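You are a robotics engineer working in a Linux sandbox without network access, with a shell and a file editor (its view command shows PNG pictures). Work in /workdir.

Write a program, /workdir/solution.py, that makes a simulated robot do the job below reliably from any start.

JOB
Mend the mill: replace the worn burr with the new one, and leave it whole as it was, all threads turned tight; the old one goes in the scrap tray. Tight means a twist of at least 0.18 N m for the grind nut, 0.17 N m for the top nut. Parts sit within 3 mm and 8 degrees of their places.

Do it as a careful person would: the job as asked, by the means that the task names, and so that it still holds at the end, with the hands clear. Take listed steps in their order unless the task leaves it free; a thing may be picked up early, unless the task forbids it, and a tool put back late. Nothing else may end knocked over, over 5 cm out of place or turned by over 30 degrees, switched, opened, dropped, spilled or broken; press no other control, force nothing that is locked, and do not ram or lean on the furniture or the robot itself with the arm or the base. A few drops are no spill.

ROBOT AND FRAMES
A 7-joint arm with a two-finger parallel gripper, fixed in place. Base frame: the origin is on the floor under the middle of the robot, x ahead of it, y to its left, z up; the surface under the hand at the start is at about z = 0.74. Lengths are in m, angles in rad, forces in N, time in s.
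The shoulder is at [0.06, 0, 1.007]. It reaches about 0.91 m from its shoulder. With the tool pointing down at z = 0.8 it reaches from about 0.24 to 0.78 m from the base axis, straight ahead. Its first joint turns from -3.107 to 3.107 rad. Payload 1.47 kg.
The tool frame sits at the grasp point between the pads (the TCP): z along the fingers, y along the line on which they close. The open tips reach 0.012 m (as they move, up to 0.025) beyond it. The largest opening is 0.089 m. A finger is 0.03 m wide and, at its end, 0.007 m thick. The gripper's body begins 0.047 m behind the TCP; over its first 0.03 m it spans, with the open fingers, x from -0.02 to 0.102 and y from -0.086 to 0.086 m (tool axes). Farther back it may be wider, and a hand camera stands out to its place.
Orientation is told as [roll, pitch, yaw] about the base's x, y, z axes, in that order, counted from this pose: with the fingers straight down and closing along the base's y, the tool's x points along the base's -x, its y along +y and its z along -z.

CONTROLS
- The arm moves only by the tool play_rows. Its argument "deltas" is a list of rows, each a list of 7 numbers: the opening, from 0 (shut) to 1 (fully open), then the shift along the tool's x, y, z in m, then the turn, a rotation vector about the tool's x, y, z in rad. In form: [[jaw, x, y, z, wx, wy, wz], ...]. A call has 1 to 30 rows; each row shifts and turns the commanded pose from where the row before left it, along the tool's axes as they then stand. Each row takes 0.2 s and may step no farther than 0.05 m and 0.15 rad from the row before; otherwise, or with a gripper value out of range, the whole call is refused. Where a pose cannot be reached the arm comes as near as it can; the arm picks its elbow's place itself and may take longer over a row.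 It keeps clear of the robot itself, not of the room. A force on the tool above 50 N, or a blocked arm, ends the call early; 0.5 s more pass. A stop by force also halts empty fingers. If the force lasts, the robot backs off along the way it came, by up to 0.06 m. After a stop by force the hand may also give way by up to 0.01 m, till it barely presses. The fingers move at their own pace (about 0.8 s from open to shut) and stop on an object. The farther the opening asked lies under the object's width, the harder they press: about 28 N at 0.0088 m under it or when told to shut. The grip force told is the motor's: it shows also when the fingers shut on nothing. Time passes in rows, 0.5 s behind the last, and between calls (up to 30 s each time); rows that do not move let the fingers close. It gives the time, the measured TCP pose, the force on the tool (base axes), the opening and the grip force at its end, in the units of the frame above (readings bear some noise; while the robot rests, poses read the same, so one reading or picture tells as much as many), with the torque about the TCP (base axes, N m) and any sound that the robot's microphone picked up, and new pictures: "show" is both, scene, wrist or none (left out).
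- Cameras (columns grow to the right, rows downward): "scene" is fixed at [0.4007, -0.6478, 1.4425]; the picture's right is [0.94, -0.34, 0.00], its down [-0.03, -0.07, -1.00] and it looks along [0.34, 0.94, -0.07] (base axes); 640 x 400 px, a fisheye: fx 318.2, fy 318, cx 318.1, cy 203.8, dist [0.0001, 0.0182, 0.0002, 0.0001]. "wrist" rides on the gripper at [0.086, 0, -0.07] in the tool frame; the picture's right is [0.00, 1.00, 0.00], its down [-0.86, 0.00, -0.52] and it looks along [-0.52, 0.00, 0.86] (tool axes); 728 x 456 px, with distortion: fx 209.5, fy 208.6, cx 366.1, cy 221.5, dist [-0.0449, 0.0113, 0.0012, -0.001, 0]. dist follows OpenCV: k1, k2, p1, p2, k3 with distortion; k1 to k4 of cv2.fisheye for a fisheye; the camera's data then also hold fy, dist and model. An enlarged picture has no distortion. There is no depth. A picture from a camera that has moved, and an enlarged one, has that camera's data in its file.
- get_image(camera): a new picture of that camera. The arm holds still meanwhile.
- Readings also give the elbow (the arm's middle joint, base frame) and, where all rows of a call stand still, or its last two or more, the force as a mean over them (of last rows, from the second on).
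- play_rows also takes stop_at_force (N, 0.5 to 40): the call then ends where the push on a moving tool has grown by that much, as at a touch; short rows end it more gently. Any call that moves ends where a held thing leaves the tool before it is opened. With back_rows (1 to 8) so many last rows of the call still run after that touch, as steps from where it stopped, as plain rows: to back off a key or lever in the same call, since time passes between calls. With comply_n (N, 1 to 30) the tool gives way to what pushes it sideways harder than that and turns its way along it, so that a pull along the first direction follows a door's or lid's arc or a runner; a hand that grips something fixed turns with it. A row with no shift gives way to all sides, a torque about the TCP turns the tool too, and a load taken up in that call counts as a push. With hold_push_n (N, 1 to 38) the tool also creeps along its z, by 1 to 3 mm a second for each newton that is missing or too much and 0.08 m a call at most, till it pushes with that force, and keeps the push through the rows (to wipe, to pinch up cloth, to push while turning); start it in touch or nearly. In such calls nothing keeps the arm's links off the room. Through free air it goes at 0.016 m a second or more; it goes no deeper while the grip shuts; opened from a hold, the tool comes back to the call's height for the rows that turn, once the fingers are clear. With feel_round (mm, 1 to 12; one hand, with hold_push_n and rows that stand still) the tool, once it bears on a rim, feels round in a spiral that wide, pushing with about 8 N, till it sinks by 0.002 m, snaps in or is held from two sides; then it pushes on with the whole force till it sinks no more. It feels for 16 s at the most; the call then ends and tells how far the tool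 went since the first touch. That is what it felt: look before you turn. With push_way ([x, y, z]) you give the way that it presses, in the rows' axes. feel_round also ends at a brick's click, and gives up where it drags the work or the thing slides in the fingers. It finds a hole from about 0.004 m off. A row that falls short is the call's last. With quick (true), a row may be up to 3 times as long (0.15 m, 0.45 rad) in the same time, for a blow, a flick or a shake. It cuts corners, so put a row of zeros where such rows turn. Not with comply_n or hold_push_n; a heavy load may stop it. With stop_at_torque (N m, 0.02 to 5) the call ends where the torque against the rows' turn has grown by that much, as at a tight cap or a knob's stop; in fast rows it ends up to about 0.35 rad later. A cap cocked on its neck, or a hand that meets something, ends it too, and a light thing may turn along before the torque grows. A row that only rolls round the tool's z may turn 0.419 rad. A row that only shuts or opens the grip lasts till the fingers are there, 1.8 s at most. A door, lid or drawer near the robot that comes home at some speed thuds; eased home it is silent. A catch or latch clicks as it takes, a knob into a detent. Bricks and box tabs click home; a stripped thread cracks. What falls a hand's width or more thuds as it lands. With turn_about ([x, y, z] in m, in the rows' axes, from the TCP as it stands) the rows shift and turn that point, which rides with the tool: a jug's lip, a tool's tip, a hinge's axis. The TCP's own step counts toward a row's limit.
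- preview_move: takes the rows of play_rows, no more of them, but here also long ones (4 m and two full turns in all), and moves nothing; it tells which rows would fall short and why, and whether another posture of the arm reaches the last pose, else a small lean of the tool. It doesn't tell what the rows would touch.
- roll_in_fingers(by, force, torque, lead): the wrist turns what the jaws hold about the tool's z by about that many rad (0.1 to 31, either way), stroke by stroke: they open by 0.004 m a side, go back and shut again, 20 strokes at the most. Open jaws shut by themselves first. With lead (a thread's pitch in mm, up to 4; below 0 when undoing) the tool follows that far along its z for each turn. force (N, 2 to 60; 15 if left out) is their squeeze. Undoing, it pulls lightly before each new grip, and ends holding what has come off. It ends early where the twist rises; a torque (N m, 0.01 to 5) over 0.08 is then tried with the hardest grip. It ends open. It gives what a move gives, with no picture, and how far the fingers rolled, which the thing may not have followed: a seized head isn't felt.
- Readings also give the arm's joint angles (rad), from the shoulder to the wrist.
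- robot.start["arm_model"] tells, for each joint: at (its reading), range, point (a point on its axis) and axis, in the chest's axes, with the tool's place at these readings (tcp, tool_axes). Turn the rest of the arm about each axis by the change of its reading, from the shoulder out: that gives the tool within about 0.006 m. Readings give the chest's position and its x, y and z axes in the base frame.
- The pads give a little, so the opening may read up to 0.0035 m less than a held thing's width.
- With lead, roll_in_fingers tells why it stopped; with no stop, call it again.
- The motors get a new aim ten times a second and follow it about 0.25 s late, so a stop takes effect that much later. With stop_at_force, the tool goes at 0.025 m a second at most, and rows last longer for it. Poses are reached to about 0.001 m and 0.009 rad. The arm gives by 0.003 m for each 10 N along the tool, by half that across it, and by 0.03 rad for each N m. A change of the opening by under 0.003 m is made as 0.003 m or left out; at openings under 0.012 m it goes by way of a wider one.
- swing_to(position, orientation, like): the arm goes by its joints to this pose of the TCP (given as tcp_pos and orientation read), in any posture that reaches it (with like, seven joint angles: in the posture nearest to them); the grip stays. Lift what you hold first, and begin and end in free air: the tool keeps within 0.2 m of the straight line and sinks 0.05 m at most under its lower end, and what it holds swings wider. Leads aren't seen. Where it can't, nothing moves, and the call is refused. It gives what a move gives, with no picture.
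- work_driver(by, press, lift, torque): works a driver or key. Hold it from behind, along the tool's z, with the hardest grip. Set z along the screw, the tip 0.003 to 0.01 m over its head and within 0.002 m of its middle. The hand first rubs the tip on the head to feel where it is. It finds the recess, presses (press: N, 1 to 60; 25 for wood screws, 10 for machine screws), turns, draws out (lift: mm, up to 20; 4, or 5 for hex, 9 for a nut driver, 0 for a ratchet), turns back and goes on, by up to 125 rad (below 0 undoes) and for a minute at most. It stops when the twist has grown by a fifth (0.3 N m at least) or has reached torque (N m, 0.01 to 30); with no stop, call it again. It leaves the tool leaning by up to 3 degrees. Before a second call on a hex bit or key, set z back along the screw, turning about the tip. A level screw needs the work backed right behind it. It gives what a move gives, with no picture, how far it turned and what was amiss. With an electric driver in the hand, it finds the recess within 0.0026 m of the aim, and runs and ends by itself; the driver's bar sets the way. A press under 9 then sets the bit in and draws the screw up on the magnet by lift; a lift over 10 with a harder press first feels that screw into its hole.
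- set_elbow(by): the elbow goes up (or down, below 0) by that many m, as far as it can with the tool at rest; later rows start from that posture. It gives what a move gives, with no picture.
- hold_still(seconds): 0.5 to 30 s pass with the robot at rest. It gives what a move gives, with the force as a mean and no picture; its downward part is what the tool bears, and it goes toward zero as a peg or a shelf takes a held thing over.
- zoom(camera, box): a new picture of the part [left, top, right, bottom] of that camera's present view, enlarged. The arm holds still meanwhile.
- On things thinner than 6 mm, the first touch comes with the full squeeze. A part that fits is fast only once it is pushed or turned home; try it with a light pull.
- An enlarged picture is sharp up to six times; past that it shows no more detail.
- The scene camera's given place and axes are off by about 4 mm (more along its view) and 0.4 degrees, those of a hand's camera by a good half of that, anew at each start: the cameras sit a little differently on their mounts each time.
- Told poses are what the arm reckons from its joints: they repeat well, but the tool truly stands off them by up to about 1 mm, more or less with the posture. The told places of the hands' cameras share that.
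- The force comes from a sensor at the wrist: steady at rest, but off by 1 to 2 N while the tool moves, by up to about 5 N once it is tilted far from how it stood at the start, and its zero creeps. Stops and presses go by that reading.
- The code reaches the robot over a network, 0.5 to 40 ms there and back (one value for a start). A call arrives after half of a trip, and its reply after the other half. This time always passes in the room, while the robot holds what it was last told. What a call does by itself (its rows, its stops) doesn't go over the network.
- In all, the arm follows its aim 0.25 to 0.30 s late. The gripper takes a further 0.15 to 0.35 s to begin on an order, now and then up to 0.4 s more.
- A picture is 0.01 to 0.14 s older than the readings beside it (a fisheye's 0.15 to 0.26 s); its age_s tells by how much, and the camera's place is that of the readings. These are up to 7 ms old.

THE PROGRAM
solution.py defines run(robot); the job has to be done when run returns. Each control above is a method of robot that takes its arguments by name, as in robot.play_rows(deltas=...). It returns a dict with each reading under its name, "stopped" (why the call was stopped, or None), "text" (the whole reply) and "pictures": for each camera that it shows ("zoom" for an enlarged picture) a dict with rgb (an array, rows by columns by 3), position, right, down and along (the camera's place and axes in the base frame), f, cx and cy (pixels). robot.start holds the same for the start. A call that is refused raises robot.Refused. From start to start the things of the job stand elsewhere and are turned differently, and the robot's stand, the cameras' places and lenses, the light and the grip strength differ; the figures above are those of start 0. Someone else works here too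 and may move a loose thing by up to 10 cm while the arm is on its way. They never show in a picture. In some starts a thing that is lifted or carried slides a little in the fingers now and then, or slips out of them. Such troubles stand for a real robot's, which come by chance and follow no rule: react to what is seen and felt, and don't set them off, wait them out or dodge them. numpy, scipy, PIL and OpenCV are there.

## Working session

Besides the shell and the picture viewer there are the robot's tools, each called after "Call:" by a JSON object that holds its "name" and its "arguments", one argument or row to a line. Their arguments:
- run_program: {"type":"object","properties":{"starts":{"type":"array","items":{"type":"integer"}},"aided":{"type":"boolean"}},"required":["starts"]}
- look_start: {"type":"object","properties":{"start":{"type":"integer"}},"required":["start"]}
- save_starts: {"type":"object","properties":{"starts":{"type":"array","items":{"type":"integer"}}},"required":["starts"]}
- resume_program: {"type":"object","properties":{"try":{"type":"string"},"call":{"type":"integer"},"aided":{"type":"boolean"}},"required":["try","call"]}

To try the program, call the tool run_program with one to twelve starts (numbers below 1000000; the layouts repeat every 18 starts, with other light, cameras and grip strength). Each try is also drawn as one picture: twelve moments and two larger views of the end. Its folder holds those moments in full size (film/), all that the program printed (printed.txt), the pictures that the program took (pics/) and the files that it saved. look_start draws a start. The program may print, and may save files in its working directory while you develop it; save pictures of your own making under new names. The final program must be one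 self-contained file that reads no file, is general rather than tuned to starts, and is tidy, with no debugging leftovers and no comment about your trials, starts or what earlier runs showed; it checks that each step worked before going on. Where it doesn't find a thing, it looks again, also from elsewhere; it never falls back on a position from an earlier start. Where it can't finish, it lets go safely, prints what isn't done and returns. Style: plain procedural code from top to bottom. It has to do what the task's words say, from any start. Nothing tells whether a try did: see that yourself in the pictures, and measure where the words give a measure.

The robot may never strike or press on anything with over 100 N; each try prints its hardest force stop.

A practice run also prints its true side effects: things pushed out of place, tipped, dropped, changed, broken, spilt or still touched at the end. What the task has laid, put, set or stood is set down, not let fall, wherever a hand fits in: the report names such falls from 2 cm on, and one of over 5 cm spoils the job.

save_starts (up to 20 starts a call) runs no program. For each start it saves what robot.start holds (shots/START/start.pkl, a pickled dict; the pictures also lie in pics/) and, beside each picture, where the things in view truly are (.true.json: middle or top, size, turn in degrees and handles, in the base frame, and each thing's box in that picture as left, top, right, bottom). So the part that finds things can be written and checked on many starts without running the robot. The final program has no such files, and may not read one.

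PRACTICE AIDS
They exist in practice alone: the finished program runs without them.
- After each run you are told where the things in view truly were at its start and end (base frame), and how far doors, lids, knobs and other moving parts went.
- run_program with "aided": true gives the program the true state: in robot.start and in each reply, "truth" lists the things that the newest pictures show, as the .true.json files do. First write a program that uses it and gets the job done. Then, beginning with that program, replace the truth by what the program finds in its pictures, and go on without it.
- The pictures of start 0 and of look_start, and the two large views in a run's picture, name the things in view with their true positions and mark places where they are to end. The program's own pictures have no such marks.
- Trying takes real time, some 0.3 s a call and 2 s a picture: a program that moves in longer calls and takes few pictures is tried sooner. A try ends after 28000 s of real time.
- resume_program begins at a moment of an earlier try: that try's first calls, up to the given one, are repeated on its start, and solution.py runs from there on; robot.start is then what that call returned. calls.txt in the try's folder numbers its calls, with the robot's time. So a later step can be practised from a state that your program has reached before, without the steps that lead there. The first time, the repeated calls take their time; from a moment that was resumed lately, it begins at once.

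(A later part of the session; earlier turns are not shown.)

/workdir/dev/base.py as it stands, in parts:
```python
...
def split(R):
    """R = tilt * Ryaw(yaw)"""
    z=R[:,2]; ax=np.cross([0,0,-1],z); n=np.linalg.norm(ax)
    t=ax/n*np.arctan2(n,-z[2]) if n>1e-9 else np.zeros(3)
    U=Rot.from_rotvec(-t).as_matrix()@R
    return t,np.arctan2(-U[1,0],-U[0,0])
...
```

```bash
cd /workdir; ls; ls dev runs; cat dev/base.py
```

```text
dev
pics
runs
shots
solution.py
start0
dev:
aided.py
base.py
mont.py

runs:
002_start0
003_start0
004_start0
005_start0
006_start0
007_start0
007_start1
007_start2
007_start3
008_start0
009_start0
010_start0
011_start0
012_start0
013_start0
014_start0
015_start0
016_start0
017_start0
017_start1
017_start10
017_start15
017_start16
017_start2
017_start3
017_start4
017_start5
017_start6
017_start7
017_start8
import numpy as np, cv2, pickle
from scipy.spatial.transform import Rotation as Rot
R0=np.diag([-1.,1,-1])
def ori2R(o): return Rot.from_euler('xyz',o).as_matrix()@R0
def pose(r): return np.array(r['tcp_pos'],float), ori2R(r['orientation'])
def Ryaw(yaw,pitch=0,roll=0): return Rot.from_euler('xyz',[roll,pitch,yaw]).as_matrix()@R0
class S: pass
def brief(tag,r):
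    print(tag,'t',r.get('time'),'p',r.get('tcp_pos'),'o',r.get('orientation'),'F',r.get('force'),'T',r.get('torque'),'gap',r.get('finger_gap'),'gf',r.get('gripper_force'),'stop',r.get('stopped'),'q',r.get('joint angles'))
def init(robot):
    S.robot=robot; S.r=robot.start; S.p,S.R=pose(robot.start); S.jaw=1.0
def wrap(a): return (a+np.pi)%(2*np.pi)-np.pi
def azim(p): return np.arctan2(p[1],p[0]-0.06)
def split(R):
    """R = tilt * Ryaw(yaw)"""
    z=R[:,2]; ax=np.cross([0,0,-1],z); n=np.linalg.norm(ax)
    t=ax/n*np.arctan2(n,-z[2]) if n>1e-9 else np.zeros(3)
    U=Rot.from_rotvec(-t).as_matrix()@R
    return t,np.arctan2(-U[1,0],-U[0,0])
def join(t,yaw): return Rot.from_rotvec(t).as_matrix()@Ryaw(yaw)
def rows_to(p0,Ra,p1,Rb,jaw,step=0.04,turn=0.14):
    ta,ya=split(Ra); tb,yb=split(Rb)
    q7=S.r['joint angles'][6]+wrap(azim(p1)-azim(p0))
    dy=q7-wrap(q7-(yb-ya))
    n=int(max(1,np.ceil(np.linalg.norm(p1-p0)/step),np.ceil(np.hypot(dy,np.linalg.norm(tb-ta))/turn)))
    rows=[];R=Ra
    for i in range(1,n+1):
        Rn=join(ta+(tb-ta)*i/n,ya+dy*i/n)
        rows.append([jaw]+list(R.T@(p1-p0)/n)+list(Rot.from_matrix(R.T@Rn).as_rotvec())); R=Rn
    return [[float(x) for x in r] for r in rows]
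def play(rows,**kw):
    rows=[[float(x) for x in r] for r in rows]
    S.r=S.robot.play_rows(deltas=rows,**kw); S.jaw=rows[-1][0]
    if 'out of reach' in S.r['text']: print(S.r['text']); raise RuntimeError('reach')
    if S.r['stopped'] or 'hold_push_n' in kw or 'comply_n' in kw: S.p,S.R=pose(S.r)
    else:
        for r in rows: S.p=S.p+S.R@np.array(r[1:4]); S.R=S.R@Rot.from_rotvec(r[4:]).as_matrix()
    return S.r
def move(p,R=None,jaw=None,step=0.04,turn=0.13,**kw):
    if jaw is not None: S.jaw=jaw
    if R is None: R=S.R
    rows=rows_to(S.p,S.R,np.array(p,float),R,S.jaw,step,turn)
    for i in range(0,len(rows),30):
        play(rows[i:i+30],**kw)
        if S.r['stopped']: break
    return S.r
def swing(p,yaw):
    az=azim(p)
    S.r=S.robot.swing_to(position=[float(x) for x in p],orientation=[0,0,float(wrap(yaw))],like=[float(az),0.0,0,1.5,0,1.5,float(wrap(np.pi+az-yaw))])
    S.p=np.array(p,float); S.R=Ryaw(yaw)
    return S.r
def roll_rows(a,dz,j):
    n=int(np.ceil(abs(a)/0.41)); return [[j,0,0,dz/n,0,0,a/n]]*n
def psi():
    return wrap(np.pi+azim(S.p)-split(S.R)[1])
def err():
    p,R=pose(S.r); return np.round((p-S.p)*1000,1)
def proj(c,P):
    d=np.array(P)-c['position']; x=d@c['right']/(d@c['along']); y=d@c['down']/(d@c['along'])
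    if 'dist' in c and c['dist'] is not None:
        k1,k2,p1,p2,k3=c['dist']; r2=x*x+y*y; g=1+k1*r2+k2*r2*r2
        x,y=x*g+2*p1*x*y+p2*(r2+2*x*x),y*g+p1*(r2+2*y*y)+2*p2*x*y
    return np.array([c['cx']+c['f']*x,c['cy']+c.get('fy',c['f'])*y])
def cam_now():
    c=dict(S.robot.start['pictures']['wrist']) if not hasattr(S,'c0') else dict(S.c0)
    p,R=pose(S.r)
    c['position']=p+R@np.array([0.086,0,-0.07]); c['right']=R@[0,1,0]; c['down']=R@[-0.856,0,-0.517]; c['along']=R@[-0.517,0,0.856]
    return c
def zoom_at(P,half):
    c=cam_now(); u=proj(c,P); h=c['f']*half/np.linalg.norm(np.array(P)-c['position'])
    box=[int(max(0,u[0]-h*1.3)),int(max(0,u[1]-h)),int(min(728,u[0]+h*1.3)),int(min(456,u[1]+h))]
    z=S.robot.zoom(camera='wrist',box=box)
    q=z['pictures']['zoom']
    return q
def view(P,dist,yaw,elev):
    """camera at dist from P, looking at it, with elevation elev (rad) and heading yaw"""
    pitch=-(np.radians(58.87)-elev)
    R=Ryaw(yaw,pitch)
    along=R@[-0.517,0,0.856]
    p=np.array(P)-dist*along-R@np.array([0.086,0,-0.07])
    return p,R
def truth(name,r=None):
    for t in (r or S.r).get('truth',[]):
        if t['name']==name: return t
def grip(j,n=1):
    return play([[j,0,0,0,0,0,0]]*n)
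def zoom_tcp(off=(0,0,0.02),half=0.03):
    p,R=pose(S.r); return zoom_at(p+R@np.array(off),half)
def short(r,tag=''):
    extra=[l for l in r['text'].split('\n') if not l.startswith(('chest','elbow','joint','time','force','mean f','gripper_f','tcp_','orient','torque','finger_g'))]
    print(tag,'t',r['time'],'p',r['tcp_pos'],'err',err(),'F',r.get('mean force',r['force']),'T',r['torque'],'gap',r['finger_gap'],' '.join(extra))
def tr(*names):
    for n in names:
        t=truth(n)
        if t: print('    truth',n,t['centre'],t['yaw'],t['tilt'],t['foot_top_z'])
def resume(robot,jaw):
    S.c0=dict(f=209.5,fy=208.6,cx=366.1,cy=221.5,dist=[-0.0449,0.0113,0.0012,-0.001,0])
    S.robot=robot; S.jaw=jaw; S.r=robot.play_rows(deltas=[[jaw,0,0,0,0,0,0]]); S.p,S.R=pose(S.r)
def setdown(xy,R,ztcp,openj):
    p,_=pose(S.r)
    move([p[0],p[1],max(p[2],0.99)]); move([xy[0],xy[1],0.99],R); short(move([xy[0],xy[1],ztcp+0.012],R))
    short(move([xy[0],xy[1],ztcp-0.008],R,step=0.002,stop_at_force=3))
    short(grip(openj)); zoom_tcp()
    short(move([xy[0],xy[1],0.99],R))
def lean(p,lim=0.625):
    r=np.hypot(p[0]-0.06,p[1]); az=azim(p)
    for a in np.arange(0,0.8,0.01):
        if np.hypot(r-0.247*np.sin(a)-0.076*np.cos(a),p[2]-1.007+0.247*np.cos(a)-0.076*np.sin(a))<lim: break
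    return a*np.array([np.sin(az),-np.cos(az),0])
def fetch(xy,R,z,j):
    move([S.p[0],S.p[1],0.99]); move([xy[0],xy[1],0.99],R,jaw=j); move([xy[0],xy[1],z+0.03],R); move([xy[0],xy[1],z],R,step=0.01); short(grip(0),'grip')
    move([xy[0],xy[1],0.99],R)
```

```bash
cd /workdir; cat dev/aided.py; cat dev/mont.py; ls runs/017_start0
```

```text
import json,os
LOG=[]
def log(*a):
    with open('log.txt','a') as f: print(round(S.r['time'],1),*a,file=f)
def keep(tag,r,key):
    c=dict(r['pictures'][key]); c['png']=cv2.imencode('.png',c.pop('rgb')[...,::-1])[1].tobytes()
    S.n=getattr(S,'n',0)+1
    pickle.dump(dict(tag=tag,cam=c,truth=r.get('truth'),p=S.r['tcp_pos'],o=S.r['orientation'],gap=S.r['finger_gap']),open(f'v{S.n:03d}_{tag}.pkl','wb'))
    for t in r.get('truth',[]): S.T[t['name']]=t
    return r
def wide(tag): return keep(tag,S.robot.get_image(camera='wrist'),'wrist')
def zoom(tag,P,half):
    c=cam_now(); u=proj(c,P); h=c['f']*half/((np.array(P)-c['position'])@c['along'])
    box=[int(max(0,u[0]-h)),int(max(0,u[1]-h)),int(min(728,u[0]+h)),int(min(456,u[1]+h))]
    return keep(tag,S.robot.zoom(camera='wrist',box=box),'zoom')
def P3(xy,z): return np.array([xy[0],xy[1],z])
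def go(p,yaw,jaw=None,anchor=False,**kw):
    t=lean(p); r=move(p,join(t,yaw),jaw,**kw)
    if r['stopped']: log('STOP',r['stopped'],r['finger_gap'])
    if anchor and not t.any() and not r['stopped']: swing(p,yaw)
    return r
def inhand(name,tag):
    p,R=pose(S.r); r=zoom(tag,p+R@[0,0,0.02],0.03 if 'nut' in name or 'burr' in name else 0.05); t=truth(name,r)
    if t is None:
        r=wide(tag+'_w'); t=truth(name,r)
    if t is None: log(tag,'not seen, gap',S.r['finger_gap']); return None
    log(tag,'offset',np.round(R.T@(np.array(t['centre'])-p)*1000,1),'tilt',t['tilt'],'yaw',t['yaw'],'gap',S.r['finger_gap'],'gf',S.r['gripper_force'],t['centre'])
    return R.T@(hub(t)-p)
def hub(t):
    c=np.array(t['centre'])
    if t['name']=='mill crank':
        a=np.radians(t['yaw']); c=c-0.044*np.array([np.cos(a),np.sin(a),0])
    return c
class Lost(Exception): pass
def held(name):
    if S.r['finger_gap']<0.012:
        log('LOST',name,S.r['stopped'],S.r['tcp_pos'],[l for l in S.r['text'].split('\n') if 'heard' in l]); 
        S.robot.hold_still(seconds=2); move(P3(S.p,max(S.p[2],1.0)),jaw=1.0); r=wide('lost'); log(truth(name,r)); raise Lost
def J(w): return min(1,w/0.089)
def unscrew(name,w,z,pitch):
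    M=S.M; y0=np.pi+azim(M)-2.05
    go(P3(M,0.99),y0,J(w+0.014),anchor=True); go(P3(M,z),y0,step=0.015); f0=S.r['force']; j=J(w+0.011)
    for i in range(16):
        pre=[] if i==0 else [[0,0,0,0.0025,0,0,0],[j,0,0,0,0,0,0]]+roll_rows(4.1,0,j)
        r=play(pre+[[0,0,0,0,0,0,0]]+roll_rows(-4.1,-4.1/6.283*pitch,0)+[[0,0,0,-0.0025,0,0,0]]+[[0,0,0,0,0,0,0]]*3)
        log(' un',i,err(),r.get('mean force'),r['torque'],r['finger_gap'],r['stopped'])
        if r['force'][2]-f0[2]>-2.2: break
    inhand(name,'free_'+name[:3])
def lift(name,z):
    r=move(P3(S.p,z),step=0.012); held(name); inhand(name,'lifted_'+name[:3])
def park(name,xy,yaw,z,w):
    go(P3(xy,S.p[2]),yaw); held(name); go(P3(xy,z+0.012),yaw); held(name); inhand(name,'low_'+name[:3])
    r=go(P3(xy,z-0.01),yaw,step=0.003,stop_at_force=3); grip(J(w+0.016)); go(P3(xy,0.99),yaw)
def pick(name,xy,yaw,dz,w):
    go(P3(S.p,0.99),split(S.R)[1]); 
    for k in range(3):
        go(P3(xy,0.99),yaw,1.0); wide('high_'+name[:3]); zoom('highz_'+name[:3],P3(xy,0.75),0.09); t=S.T[name]
        if np.linalg.norm(hub(t)[:2]-xy)>0.004: log('MOVED',name,xy,t['centre'],t['yaw'],t['tilt'])
        xy=hub(t)[:2]
        if 'crank' in name: yaw=np.radians(t['yaw']+180)
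        if 'bridge' in name: yaw=np.radians(t['yaw']+180)
        if 'burr' in name:
            d=xy-S.M[:2]; yaw=np.arctan2(d[1],d[0])+np.pi if np.linalg.norm(d)<0.22 else np.pi/2+azim(xy)
        go(P3(xy,0.99),yaw); go(P3(xy,0.86),yaw,anchor=True); zoom('near_'+name[:3],P3(xy,0.755),0.03 if 'nut' in name or 'burr' in name else 0.085); t=S.T[name]
        if np.linalg.norm(hub(t)[:2]-xy)<0.004: break
        log('MOVED2',name,xy,t['centre'],t['yaw'],t['tilt']); xy=hub(t)[:2]; go(P3(S.p,0.99),yaw)
    G=P3(xy,0.74+dz-0.02); tl=lean(G+[0,0,0.02],0.64); R=join(tl,yaw); G=G-R[:,2]*0.02
    move(G+[0,0,0.04],R,J(w+0.02)); move(G,R,step=0.01); grip(0); inhand(name,'grip_'+name[:3])
    S.rel=R.T@Ryaw(yaw)
    move(G+[0,0,0.05],R,step=0.012); held(name); inhand(name,'up_'+name[:3])
    go(P3(xy,0.99),yaw); held(name)
def put(name,yaw,zh,zend):
    M=S.M; R=Ryaw(yaw)@S.rel.T
    move(P3(M,0.99),R); held(name); move(P3(M,zh),R)
    if np.allclose(S.rel,np.eye(3)): swing(P3(M,zh),yaw)
    o=inhand(name,'over_'+name[:3]); o=R@o; tgt=M[:2]-(o[:2] if np.linalg.norm(o[:2])>0.0011 else 0)
    move(P3(tgt,zh),R); r=move(P3(tgt,zend-0.006),R,step=0.005,stop_at_force=4); S.p[:2]=tgt; S.R=R
    log('touch',name,r['tcp_pos'][2],'want',zend,r['force'],r['stopped']); held(name); inhand(name,'on_'+name[:3])
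def release(name,w):
    grip(J(w+0.014)); move(P3(S.p,1.0),step=0.03,jaw=J(w+0.014)); grip(1.0); zoom('done_'+name[:3],P3(S.M,0.88),0.085); log('placed',S.T[name])
def screw(name,w,pitch,n,zmin,stop=True):
    j=J(w+0.011)
    for i in range(n):
        pre=[[0,0,0,0.0015,0,0,0]] if i==0 else [[j,0,0,0,0,0,0]]+roll_rows(-4.1,0,j)+[[0,0,0,0,0,0,0]]
        if S.p[2]<zmin: pre[1]=[j,0,0,S.p[2]-zmin,0,0,0]; pre=pre[:2]+roll_rows(-4.1,0,j)+pre[-1:]
        play(pre); m=10 if i<8 else 20
        r=play([[0,0,0,4.1/6.283*pitch/m,0,0,4.1/m]]*m,stop_at_torque=0.12)
        log(' on',i,r['tcp_pos'][2],err(),r['force'],r['torque'],r['finger_gap'],r['stopped'])
        if r['stopped']: return True
def tighten(name,w,goal):
    j=J(w+0.011); play([[j,0,0,0,0,0,0]]); t0=S.r['torque'][2]; 
    a=-1.5-psi(); S.p[:2]=S.M[:2]
    play(roll_rows(a,0,j)+[[0,0,0,0,0,0,0]]); ts=[]
    for i in range(20):
        r=play([[0,0,0,0,0,0,0.12]]); ts.append(round(r['torque'][2]-t0,2))
        if ts[-1]>=goal: break
    log('tight',name,ts,r['gripper_force'])
def align(yaw):
    d=np.array([np.cos(yaw),np.sin(yaw)]); xy=S.M[:2]+0.047*d
    go(P3(xy,0.99),yaw+np.pi,0.5,anchor=True); go(P3(xy,0.921),yaw+np.pi,step=0.02); r=grip(J(0.0155)); log('align',r['force'],r['torque'],r['finger_gap']); grip(0.5); go(P3(xy,0.99),yaw+np.pi)
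def job(robot):
    keep('start',robot.start,'wrist')
    swing([0.5,0,1.15],np.pi); go(np.array([0.60,0,1.12]),np.pi); wide('survey')
    t=S.T['top nut']; M=S.M=np.array(t['centre']); my=np.radians(S.T['bearing bridge']['yaw']); cy=np.radians(S.T['mill crank']['yaw'])
    for k,ps in enumerate([-2.3,-0.75,0.8,2.35]):
        go(P3(M,1.02),np.pi+azim(M)-ps,anchor=k==0); wide('millw'); zoom('mill',P3(M,0.88),0.1)
    Y=my+np.pi; side=np.array([np.cos(my),np.sin(my)]); front=np.array([side[1],-side[0]])
    B=np.array(S.T['new burr']['centre'][:2])
    spots=[M[:2]+0.2*front+s*side for s in (0.12,0.04,-0.04)]+[M[:2]+0.29*front+0.16*side]
    if min(np.linalg.norm(s-B) for s in spots)<0.1: spots=[s+0.12*side for s in spots]
    sp={'mill crank':spots[0]+0.02*side,'top nut':spots[1],'grind nut':spots[2],'bearing bridge':spots[3]}
    unscrew('top nut',0.025,0.9365,0.001); lift('top nut',0.975); park('top nut',sp['top nut'],Y,0.767,0.025)
    go(P3(M,1.0),cy+np.pi,1.0); zoom('loose_cra',P3(M,0.9),0.1); c=np.radians(S.T['mill crank']['yaw']); log('crank',S.T['mill crank'])
    go(P3(M,0.99),c+np.pi,0.45,anchor=True); go(P3(M,0.924),c+np.pi,step=0.015); grip(0); inhand('mill crank','free_cra'); lift('mill crank',0.975); park('mill crank',sp['mill crank'],c+np.pi,0.768,0.022)
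    unscrew('grind nut',0.036,0.907,0.0015); lift('grind nut',0.975); park('grind nut',sp['grind nut'],Y,0.766,0.036)
    go(P3(M,0.99),Y,0.45,anchor=True); go(P3(M,0.890),Y,step=0.015); grip(0); inhand('bearing bridge','free_bea'); lift('bearing bridge',0.975); park('bearing bridge',sp['bearing bridge'],Y,0.766,0.022)
    T=np.array(S.T['mill scrap']['top']); mid=(T+M)/2; go(P3(mid,0.99),Y,1.0); wide('tray'); T2=np.array(S.T['mill scrap']['top']); log('tray',T,T2); T=T2
    go(P3(M,0.99),Y,0.42,anchor=True); go(P3(M,0.880),Y,step=0.015); grip(0); inhand('worn burr','free_wor'); lift('worn burr',0.99)
    go(P3(mid,0.98),Y); held('worn burr'); go(P3(T,0.87),Y); held('worn burr'); wide('overtray'); log('tray',S.T['mill scrap']['top']); T=np.array(S.T['mill scrap']['top']); R=join(lean(P3(T,0.81)),Y)
    G=P3(T,0.745)-R[:,2]*0.049
    move(G+[0,0,0.018],R); move(G-[0,0,0.01],R,step=0.003,stop_at_force=3); grip(0.45); go(P3(G,0.87),Y); wide('intray'); go(P3(mid,0.99),Y)
    pick('new burr',B,Y,0.049,0.021); put('new burr',Y if np.allclose(S.rel,np.eye(3)) else split(S.R)[1],0.985,0.880); release('new burr',0.021)
    pick('bearing bridge',sp['bearing bridge'],Y,0.026,0.022); put('bearing bridge',Y,0.96,0.891); release('bearing bridge',0.022)
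    y0=np.pi+azim(M)+2.05
    pick('grind nut',sp['grind nut'],Y,0.0255,0.036); put('grind nut',y0,0.96,0.917); screw('grind nut',0.036,0.0015,16,0.906); tighten('grind nut',0.036,0.33); release('grind nut',0.036)
    pick('mill crank',sp['mill crank'],c+np.pi,0.026,0.022); put('mill crank',cy+np.pi,0.96,0.924); release('mill crank',0.022)
    pick('top nut',sp['top nut'],Y,0.026,0.025); put('top nut',y0,0.96,0.944); 
    done=screw('top nut',0.025,0.001,9,0.936); z=S.p[2]; release('top nut',0.025); log('crank',S.T['mill crank'])
    align(cy); zoom('aligned',P3(M,0.9),0.1); log('crank',S.T['mill crank'])
    go(P3(M,0.99),y0,J(0.039),anchor=True); go(P3(M,0.9372),y0,step=0.015); grip(0); S.p[2]+=0.0015
    screw('top nut',0.025,0.001,5,0.936); tighten('top nut',0.025,0.27); release('top nut',0.025); log('crank',S.T['mill crank'])
def run(robot):
    init(robot); S.T={}
    try: job(robot)
    except Lost: pass
import sys,cv2,numpy as np
# usage: mont.py out cols scale [-r] files...
out,cols,sc=sys.argv[1],int(sys.argv[2]),float(sys.argv[3]); fs=sys.argv[4:]
rot='-r' in fs; fs=[f for f in fs if f!='-r']
ims=[]
for f in fs:
    im=cv2.imread(f)
    if rot: im=cv2.rotate(im,cv2.ROTATE_180)
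    im=cv2.resize(im,None,fx=sc,fy=sc,interpolation=cv2.INTER_AREA if sc<1 else cv2.INTER_CUBIC)
    cv2.putText(im,'/'.join(f.split('/')[-3:])[-32:],(3,12),0,0.42,(0,255,255),1); ims.append(im)
H=max(i.shape[0] for i in ims);W=max(i.shape[1] for i in ims)
rows=(len(ims)+cols-1)//cols
o=np.zeros((rows*H,cols*W,3),np.uint8)
for k,i in enumerate(ims): o[k//cols*H:k//cols*H+i.shape[0],k%cols*W:k%cols*W+i.shape[1]]=i
cv2.imwrite(out,o)
calls.txt
film
film.png
log.txt
pics
printed.txt
solution.py
v001_start.pkl
v002_survey.pkl
v003_millw.pkl
v004_mill.pkl
v005_millw.pkl
v006_mill.pkl
v007_millw.pkl
v008_mill.pkl
v009_millw.pkl
v010_mill.pkl
v011_free_top.pkl
v012_lifted_top.pkl
v013_low_top.pkl
v014_loose_cra.pkl
v015_free_cra.pkl
v016_lifted_mil.pkl
v017_low_mil.pkl
v018_free_gri.pkl
v019_lifted_gri.pkl
v020_low_gri.pkl
v021_free_bea.pkl
v022_lifted_bea.pkl
v023_low_bea.pkl
v024_tray.pkl
v025_free_wor.pkl
v026_lifted_wor.pkl
v027_overtray.pkl
v028_intray.pkl
v029_high_new.pkl
v030_highz_new.pkl
v031_near_new.pkl
v032_grip_new.pkl
v033_up_new.pkl
v034_over_new.pkl
v035_on_new.pkl
v036_done_new.pkl
v037_high_bea.pkl
v038_highz_bea.pkl
v039_near_bea.pkl
v040_grip_bea.pkl
v041_up_bea.pkl
v042_over_bea.pkl
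v043_on_bea.pkl
v044_done_bea.pkl
v045_high_gri.pkl
v046_highz_gri.pkl
v047_near_gri.pkl
v048_grip_gri.pkl
v049_up_gri.pkl
v050_over_gri.pkl
v051_on_gri.pkl
v052_done_gri.pkl
v053_high_mil.pkl
v054_highz_mil.pkl
v055_near_mil.pkl
v056_grip_mil.pkl
v057_up_mil.pkl
v058_over_mil.pkl
v059_on_mil.pkl
v060_done_mil.pkl
v061_high_top.pkl
v062_highz_top.pkl
v063_near_top.pkl
v064_grip_top.pkl
v065_up_top.pkl
v066_over_top.pkl
v067_on_top.pkl
v068_done_top.pkl
v069_aligned.pkl
v070_done_top.pkl
```

```bash
cd /workdir; cat > dev/ds.py <<'E'
import pickle,glob,cv2,numpy as np,os
def load(f):
    d=pickle.load(open(f,'rb')); c=d['cam']; c['rgb']=cv2.imdecode(np.frombuffer(c['png'],np.uint8),1)[...,::-1].copy(); d['file']=f
    d['T']={t['name']:t for t in (d['truth'] or [])}
    return d
def files(tag,run='*',start='*'):
    return sorted(glob.glob(f'/workdir/runs/{run}_start{start}/v[0-9][0-9][0-9]_{tag}.pkl'))
def sheet(ims,out,cols,w=None,labels=None):
    o=[]
    for k,im in enumerate(ims):
        im=np.ascontiguousarray(im[...,::-1] if im.ndim==3 else cv2.cvtColor(im,cv2.COLOR_GRAY2BGR))
        if w: im=cv2.resize(im,(w,int(im.shape[0]*w/im.shape[1])),interpolation=cv2.INTER_AREA)
        if labels: cv2.putText(im,labels[k],(3,12),0,0.45,(0,255,255),1)
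        o.append(im)
    H=max(i.shape[0] for i in o);W=max(i.shape[1] for i in o); rows=(len(o)+cols-1)//cols
    s=np.zeros((rows*H,cols*W,3),np.uint8)
    for k,i in enumerate(o): s[k//cols*H:k//cols*H+i.shape[0],k%cols*W:k%cols*W+i.shape[1]]=i
    cv2.imwrite(out,s)
def lab(f): return f.split('/')[-2][4:]+' '+f.split('/')[-1][:-4]
E
cd dev; python -c "
from ds import *
fs=files('survey'); ds=[load(f) for f in fs]
sheet([d['cam']['rgb'] for d in ds],'/tmp/a.png',3,640,[lab(f) for f in fs])
d=ds[0]; print({k:v for k,v in d['cam'].items() if k not in('rgb','png')}); 
for t in d['truth']: print(t)
d=load(files('mill')[0]); print({k:v for k,v in d['cam'].items() if k not in('rgb','png')},d['cam']['rgb'].shape)
"
```

```text
{'position': array([ 6.8550e-01, -5.0000e-04,  1.1909e+00]), 'right': array([-0.0041, -1.    ,  0.0026]), 'down': array([-0.8562,  0.0048,  0.5166]), 'along': array([-5.166e-01, -2.000e-04, -8.562e-01]), 'f': 209.5, 'cx': 366.1, 'cy': 221.5, 'fy': 208.6, 'dist': array([-0.0449,  0.0113,  0.0012, -0.001 ,  0.    ]), 'model': 'radial', 'age_s': 0.101}
{'name': 'new burr', 'centre': [0.682, -0.027, 0.757], 'size': [0.034, 0.034, 0.034], 'yaw': -99.0, 'tilt': 0, 'foot_top_z': [0.74, 0.774]}
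{'name': 'bearing bridge', 'centre': [0.635, -0.17, 0.874], 'size': [0.15, 0.022, 0.018], 'yaw': -90.0, 'tilt': 0, 'foot_top_z': [0.865, 0.883]}
{'name': 'mill crank', 'centre': [0.66, -0.206, 0.917], 'size': [0.11, 0.026, 0.036], 'yaw': -55.0, 'tilt': 0, 'foot_top_z': [0.899, 0.935]}
{'name': 'grind nut', 'centre': [0.635, -0.17, 0.889], 'size': [0.036, 0.036, 0.012], 'yaw': -90.0, 'tilt': 0, 'foot_top_z': [0.883, 0.895]}
{'name': 'top nut', 'centre': [0.635, -0.17, 0.92], 'size': [0.025, 0.025, 0.019], 'yaw': -90.0, 'tilt': 0, 'foot_top_z': [0.911, 0.93]}
{'name': 'worn burr', 'centre': [0.635, -0.17, 0.848], 'size': [0.034, 0.034, 0.034], 'yaw': -90.0, 'tilt': 0, 'foot_top_z': [0.831, 0.865]}
{'name': 'mill scrap', 'top': [0.665, -0.43, 0.744], 'size': [0.104, 0.084], 'yaw': -90.0}
{'name': 'hand coffee mill', 'centre': [0.635, -0.17, 0.831], 'size': [0.156, 0.156, 0.182], 'yaw': -90.0, 'tilt': 0, 'foot_top_z': [0.74, 0.922]}
{'name': 'coffee mill drawer', 'centre': [0.624, -0.17, 0.77], 'handles': [[0.562, -0.17, 0.776]], 'moves': 'slides', 'axis': [-1.0, 0.0, 0.0], 'now': 0.0, 'shut_open': [0.0, 0.06]}
{'name': 'leaflet', 'centre': [0.895, 0.12, 0.873], 'size': [0.42, 0.193, 0.265], 'yaw': -85.0, 'tilt': 0, 'foot_top_z': [0.74, 1.005]}
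{'position': array([ 0.5982, -0.0929,  1.0905]), 'right': array([ 0.9044,  0.4267, -0.0018]), 'down': array([ 0.366 , -0.7734,  0.5175]), 'along': array([ 0.2194, -0.4688, -0.8557]), 'f': 494.9, 'cx': 363.7, 'cy': 308.1, 'age_s': 0.102} (453, 728, 3)
```

View /tmp/a.png

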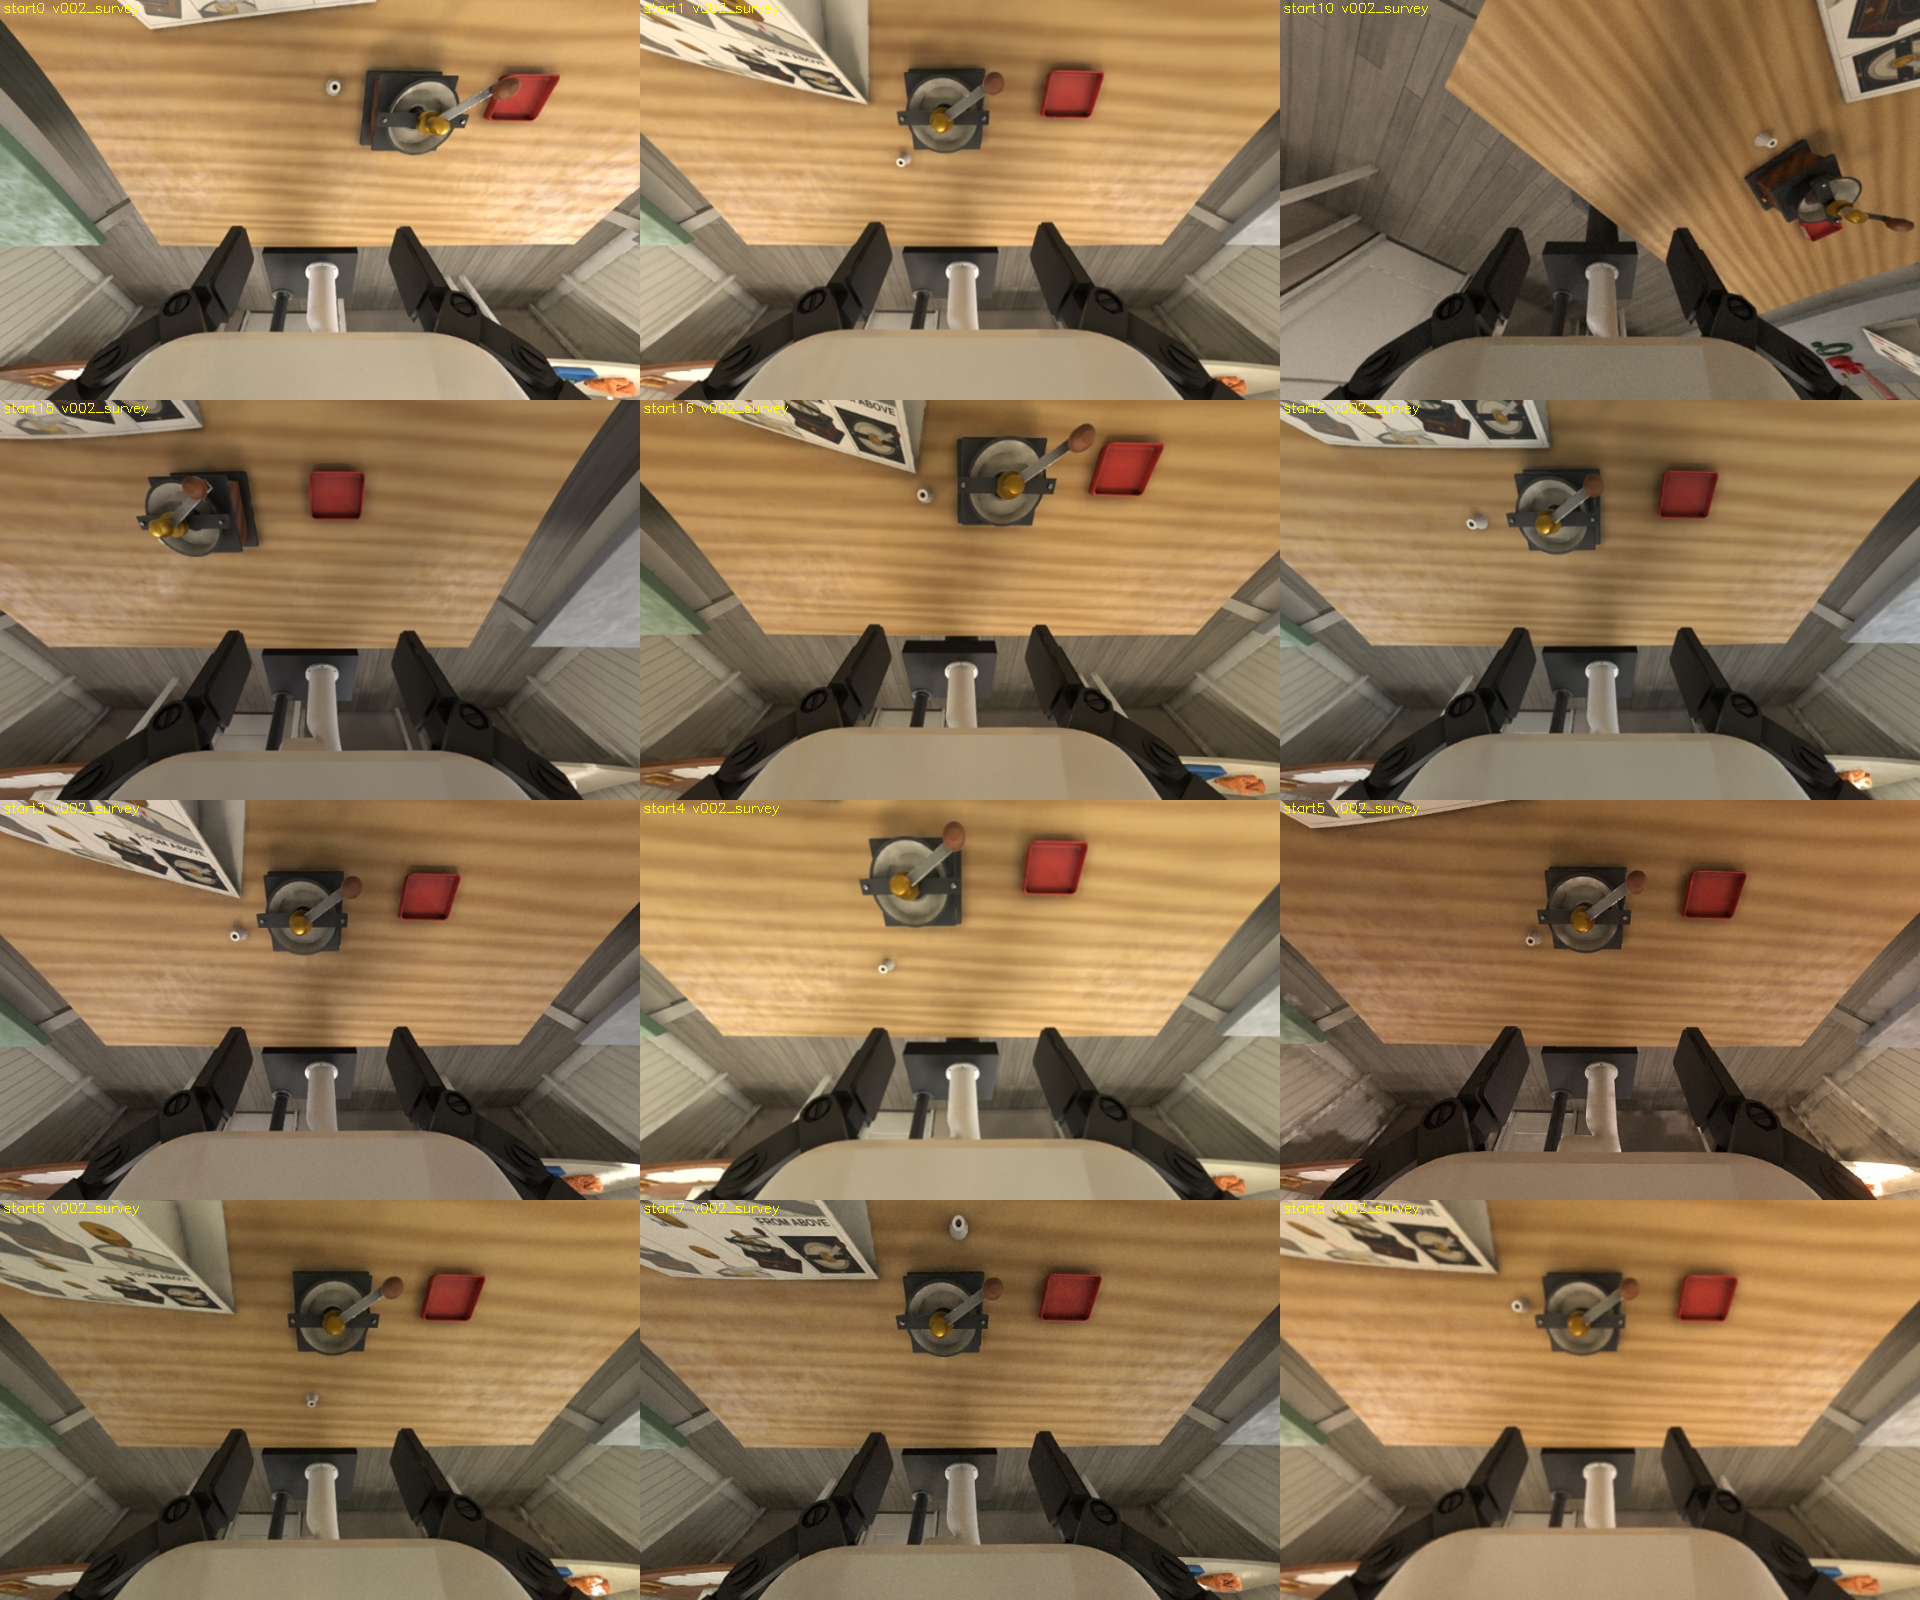

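```bash
cd /workdir/dev; python -c "
from ds import *
fs=files('*',start=16); 
a=fs[2:36]; sheet([load(f)['cam']['rgb'] for f in a],'/tmp/a.png',6,330,[lab(f)[8:] for f in a])
a=fs[36:]; sheet([load(f)['cam']['rgb'] for f in a],'/tmp/b.png',6,330,[lab(f)[8:] for f in a])
"
for i in $(seq 0 17); do python - <<E
import json,glob
T={}
for f in glob.glob('/workdir/shots/$i/**/*.true.json',recursive=True):
    d=json.load(open(f))
    d=d if isinstance(d,list) else d.get('things',d.get('truth',[]))
    for t in d: T[t['name']]=t
print($i,[(n,(T[n].get('centre') or T[n].get('top'))[:2],T[n].get('yaw')) for n in ('hand coffee mill','new burr','mill scrap','leaflet') if n in T])
E
done
```

```text
0 [('hand coffee mill', [0.635, -0.17], -90.0), ('new burr', [0.682, -0.027], -99.0), ('mill scrap', [0.665, -0.43], -90.0)]
1 [('new burr', [0.52, 0.147], 77.0), ('mill scrap', [0.665, -0.23], -90.0)]
2 [('new burr', [0.613, 0.283], 37.0), ('mill scrap', [0.665, -0.18], -90.0)]
3 [('hand coffee mill', [0.635, 0.03], -90.0), ('new burr', [0.587, 0.193], -77.0), ('mill scrap', [0.665, -0.23], -90.0)]
4 [('new burr', [0.507, 0.195], -100.0), ('mill scrap', [0.715, -0.18], -90.0)]
5 [('new burr', [0.57, 0.162], 35.0), ('mill scrap', [0.665, -0.23], -90.0)]
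6 [('new burr', [0.404, 0.027], -36.0), ('mill scrap', [0.665, -0.28], -90.0)]
7 [('new burr', [0.783, 0.003], 65.0), ('mill scrap', [0.665, -0.23], -90.0)]
8 [('new burr', [0.65, 0.171], 149.0), ('mill scrap', [0.665, -0.23], -90.0)]
9 [('new burr', [0.501, 0.177], 118.0), ('mill scrap', [0.665, -0.23], -90.0)]
10 [('new burr', [0.574, -0.398], 21.0), ('mill scrap', [0.308, -0.703], -135.0)]
11 [('new burr', [0.607, 0.095], 145.0), ('mill scrap', [0.715, -0.28], -90.0)]
12 [('new burr', [0.648, 0.193], -49.0), ('mill scrap', [0.665, -0.23], -90.0)]
13 [('new burr', [0.598, 0.209], 143.0), ('mill scrap', [0.665, -0.28], -90.0)]
14 [('new burr', [0.567, 0.235], -78.0), ('mill scrap', [0.715, -0.18], -90.0)]
15 [('new burr', [0.584, 0.36], 84.0), ('mill scrap', [0.665, -0.03], -90.0)]
16 [('new burr', [0.667, 0.078], 174.0), ('mill scrap', [0.715, -0.33], -90.0)]
17 [('new burr', [0.562, 0.224], 129.0), ('mill scrap', [0.665, -0.23], -90.0)]
```

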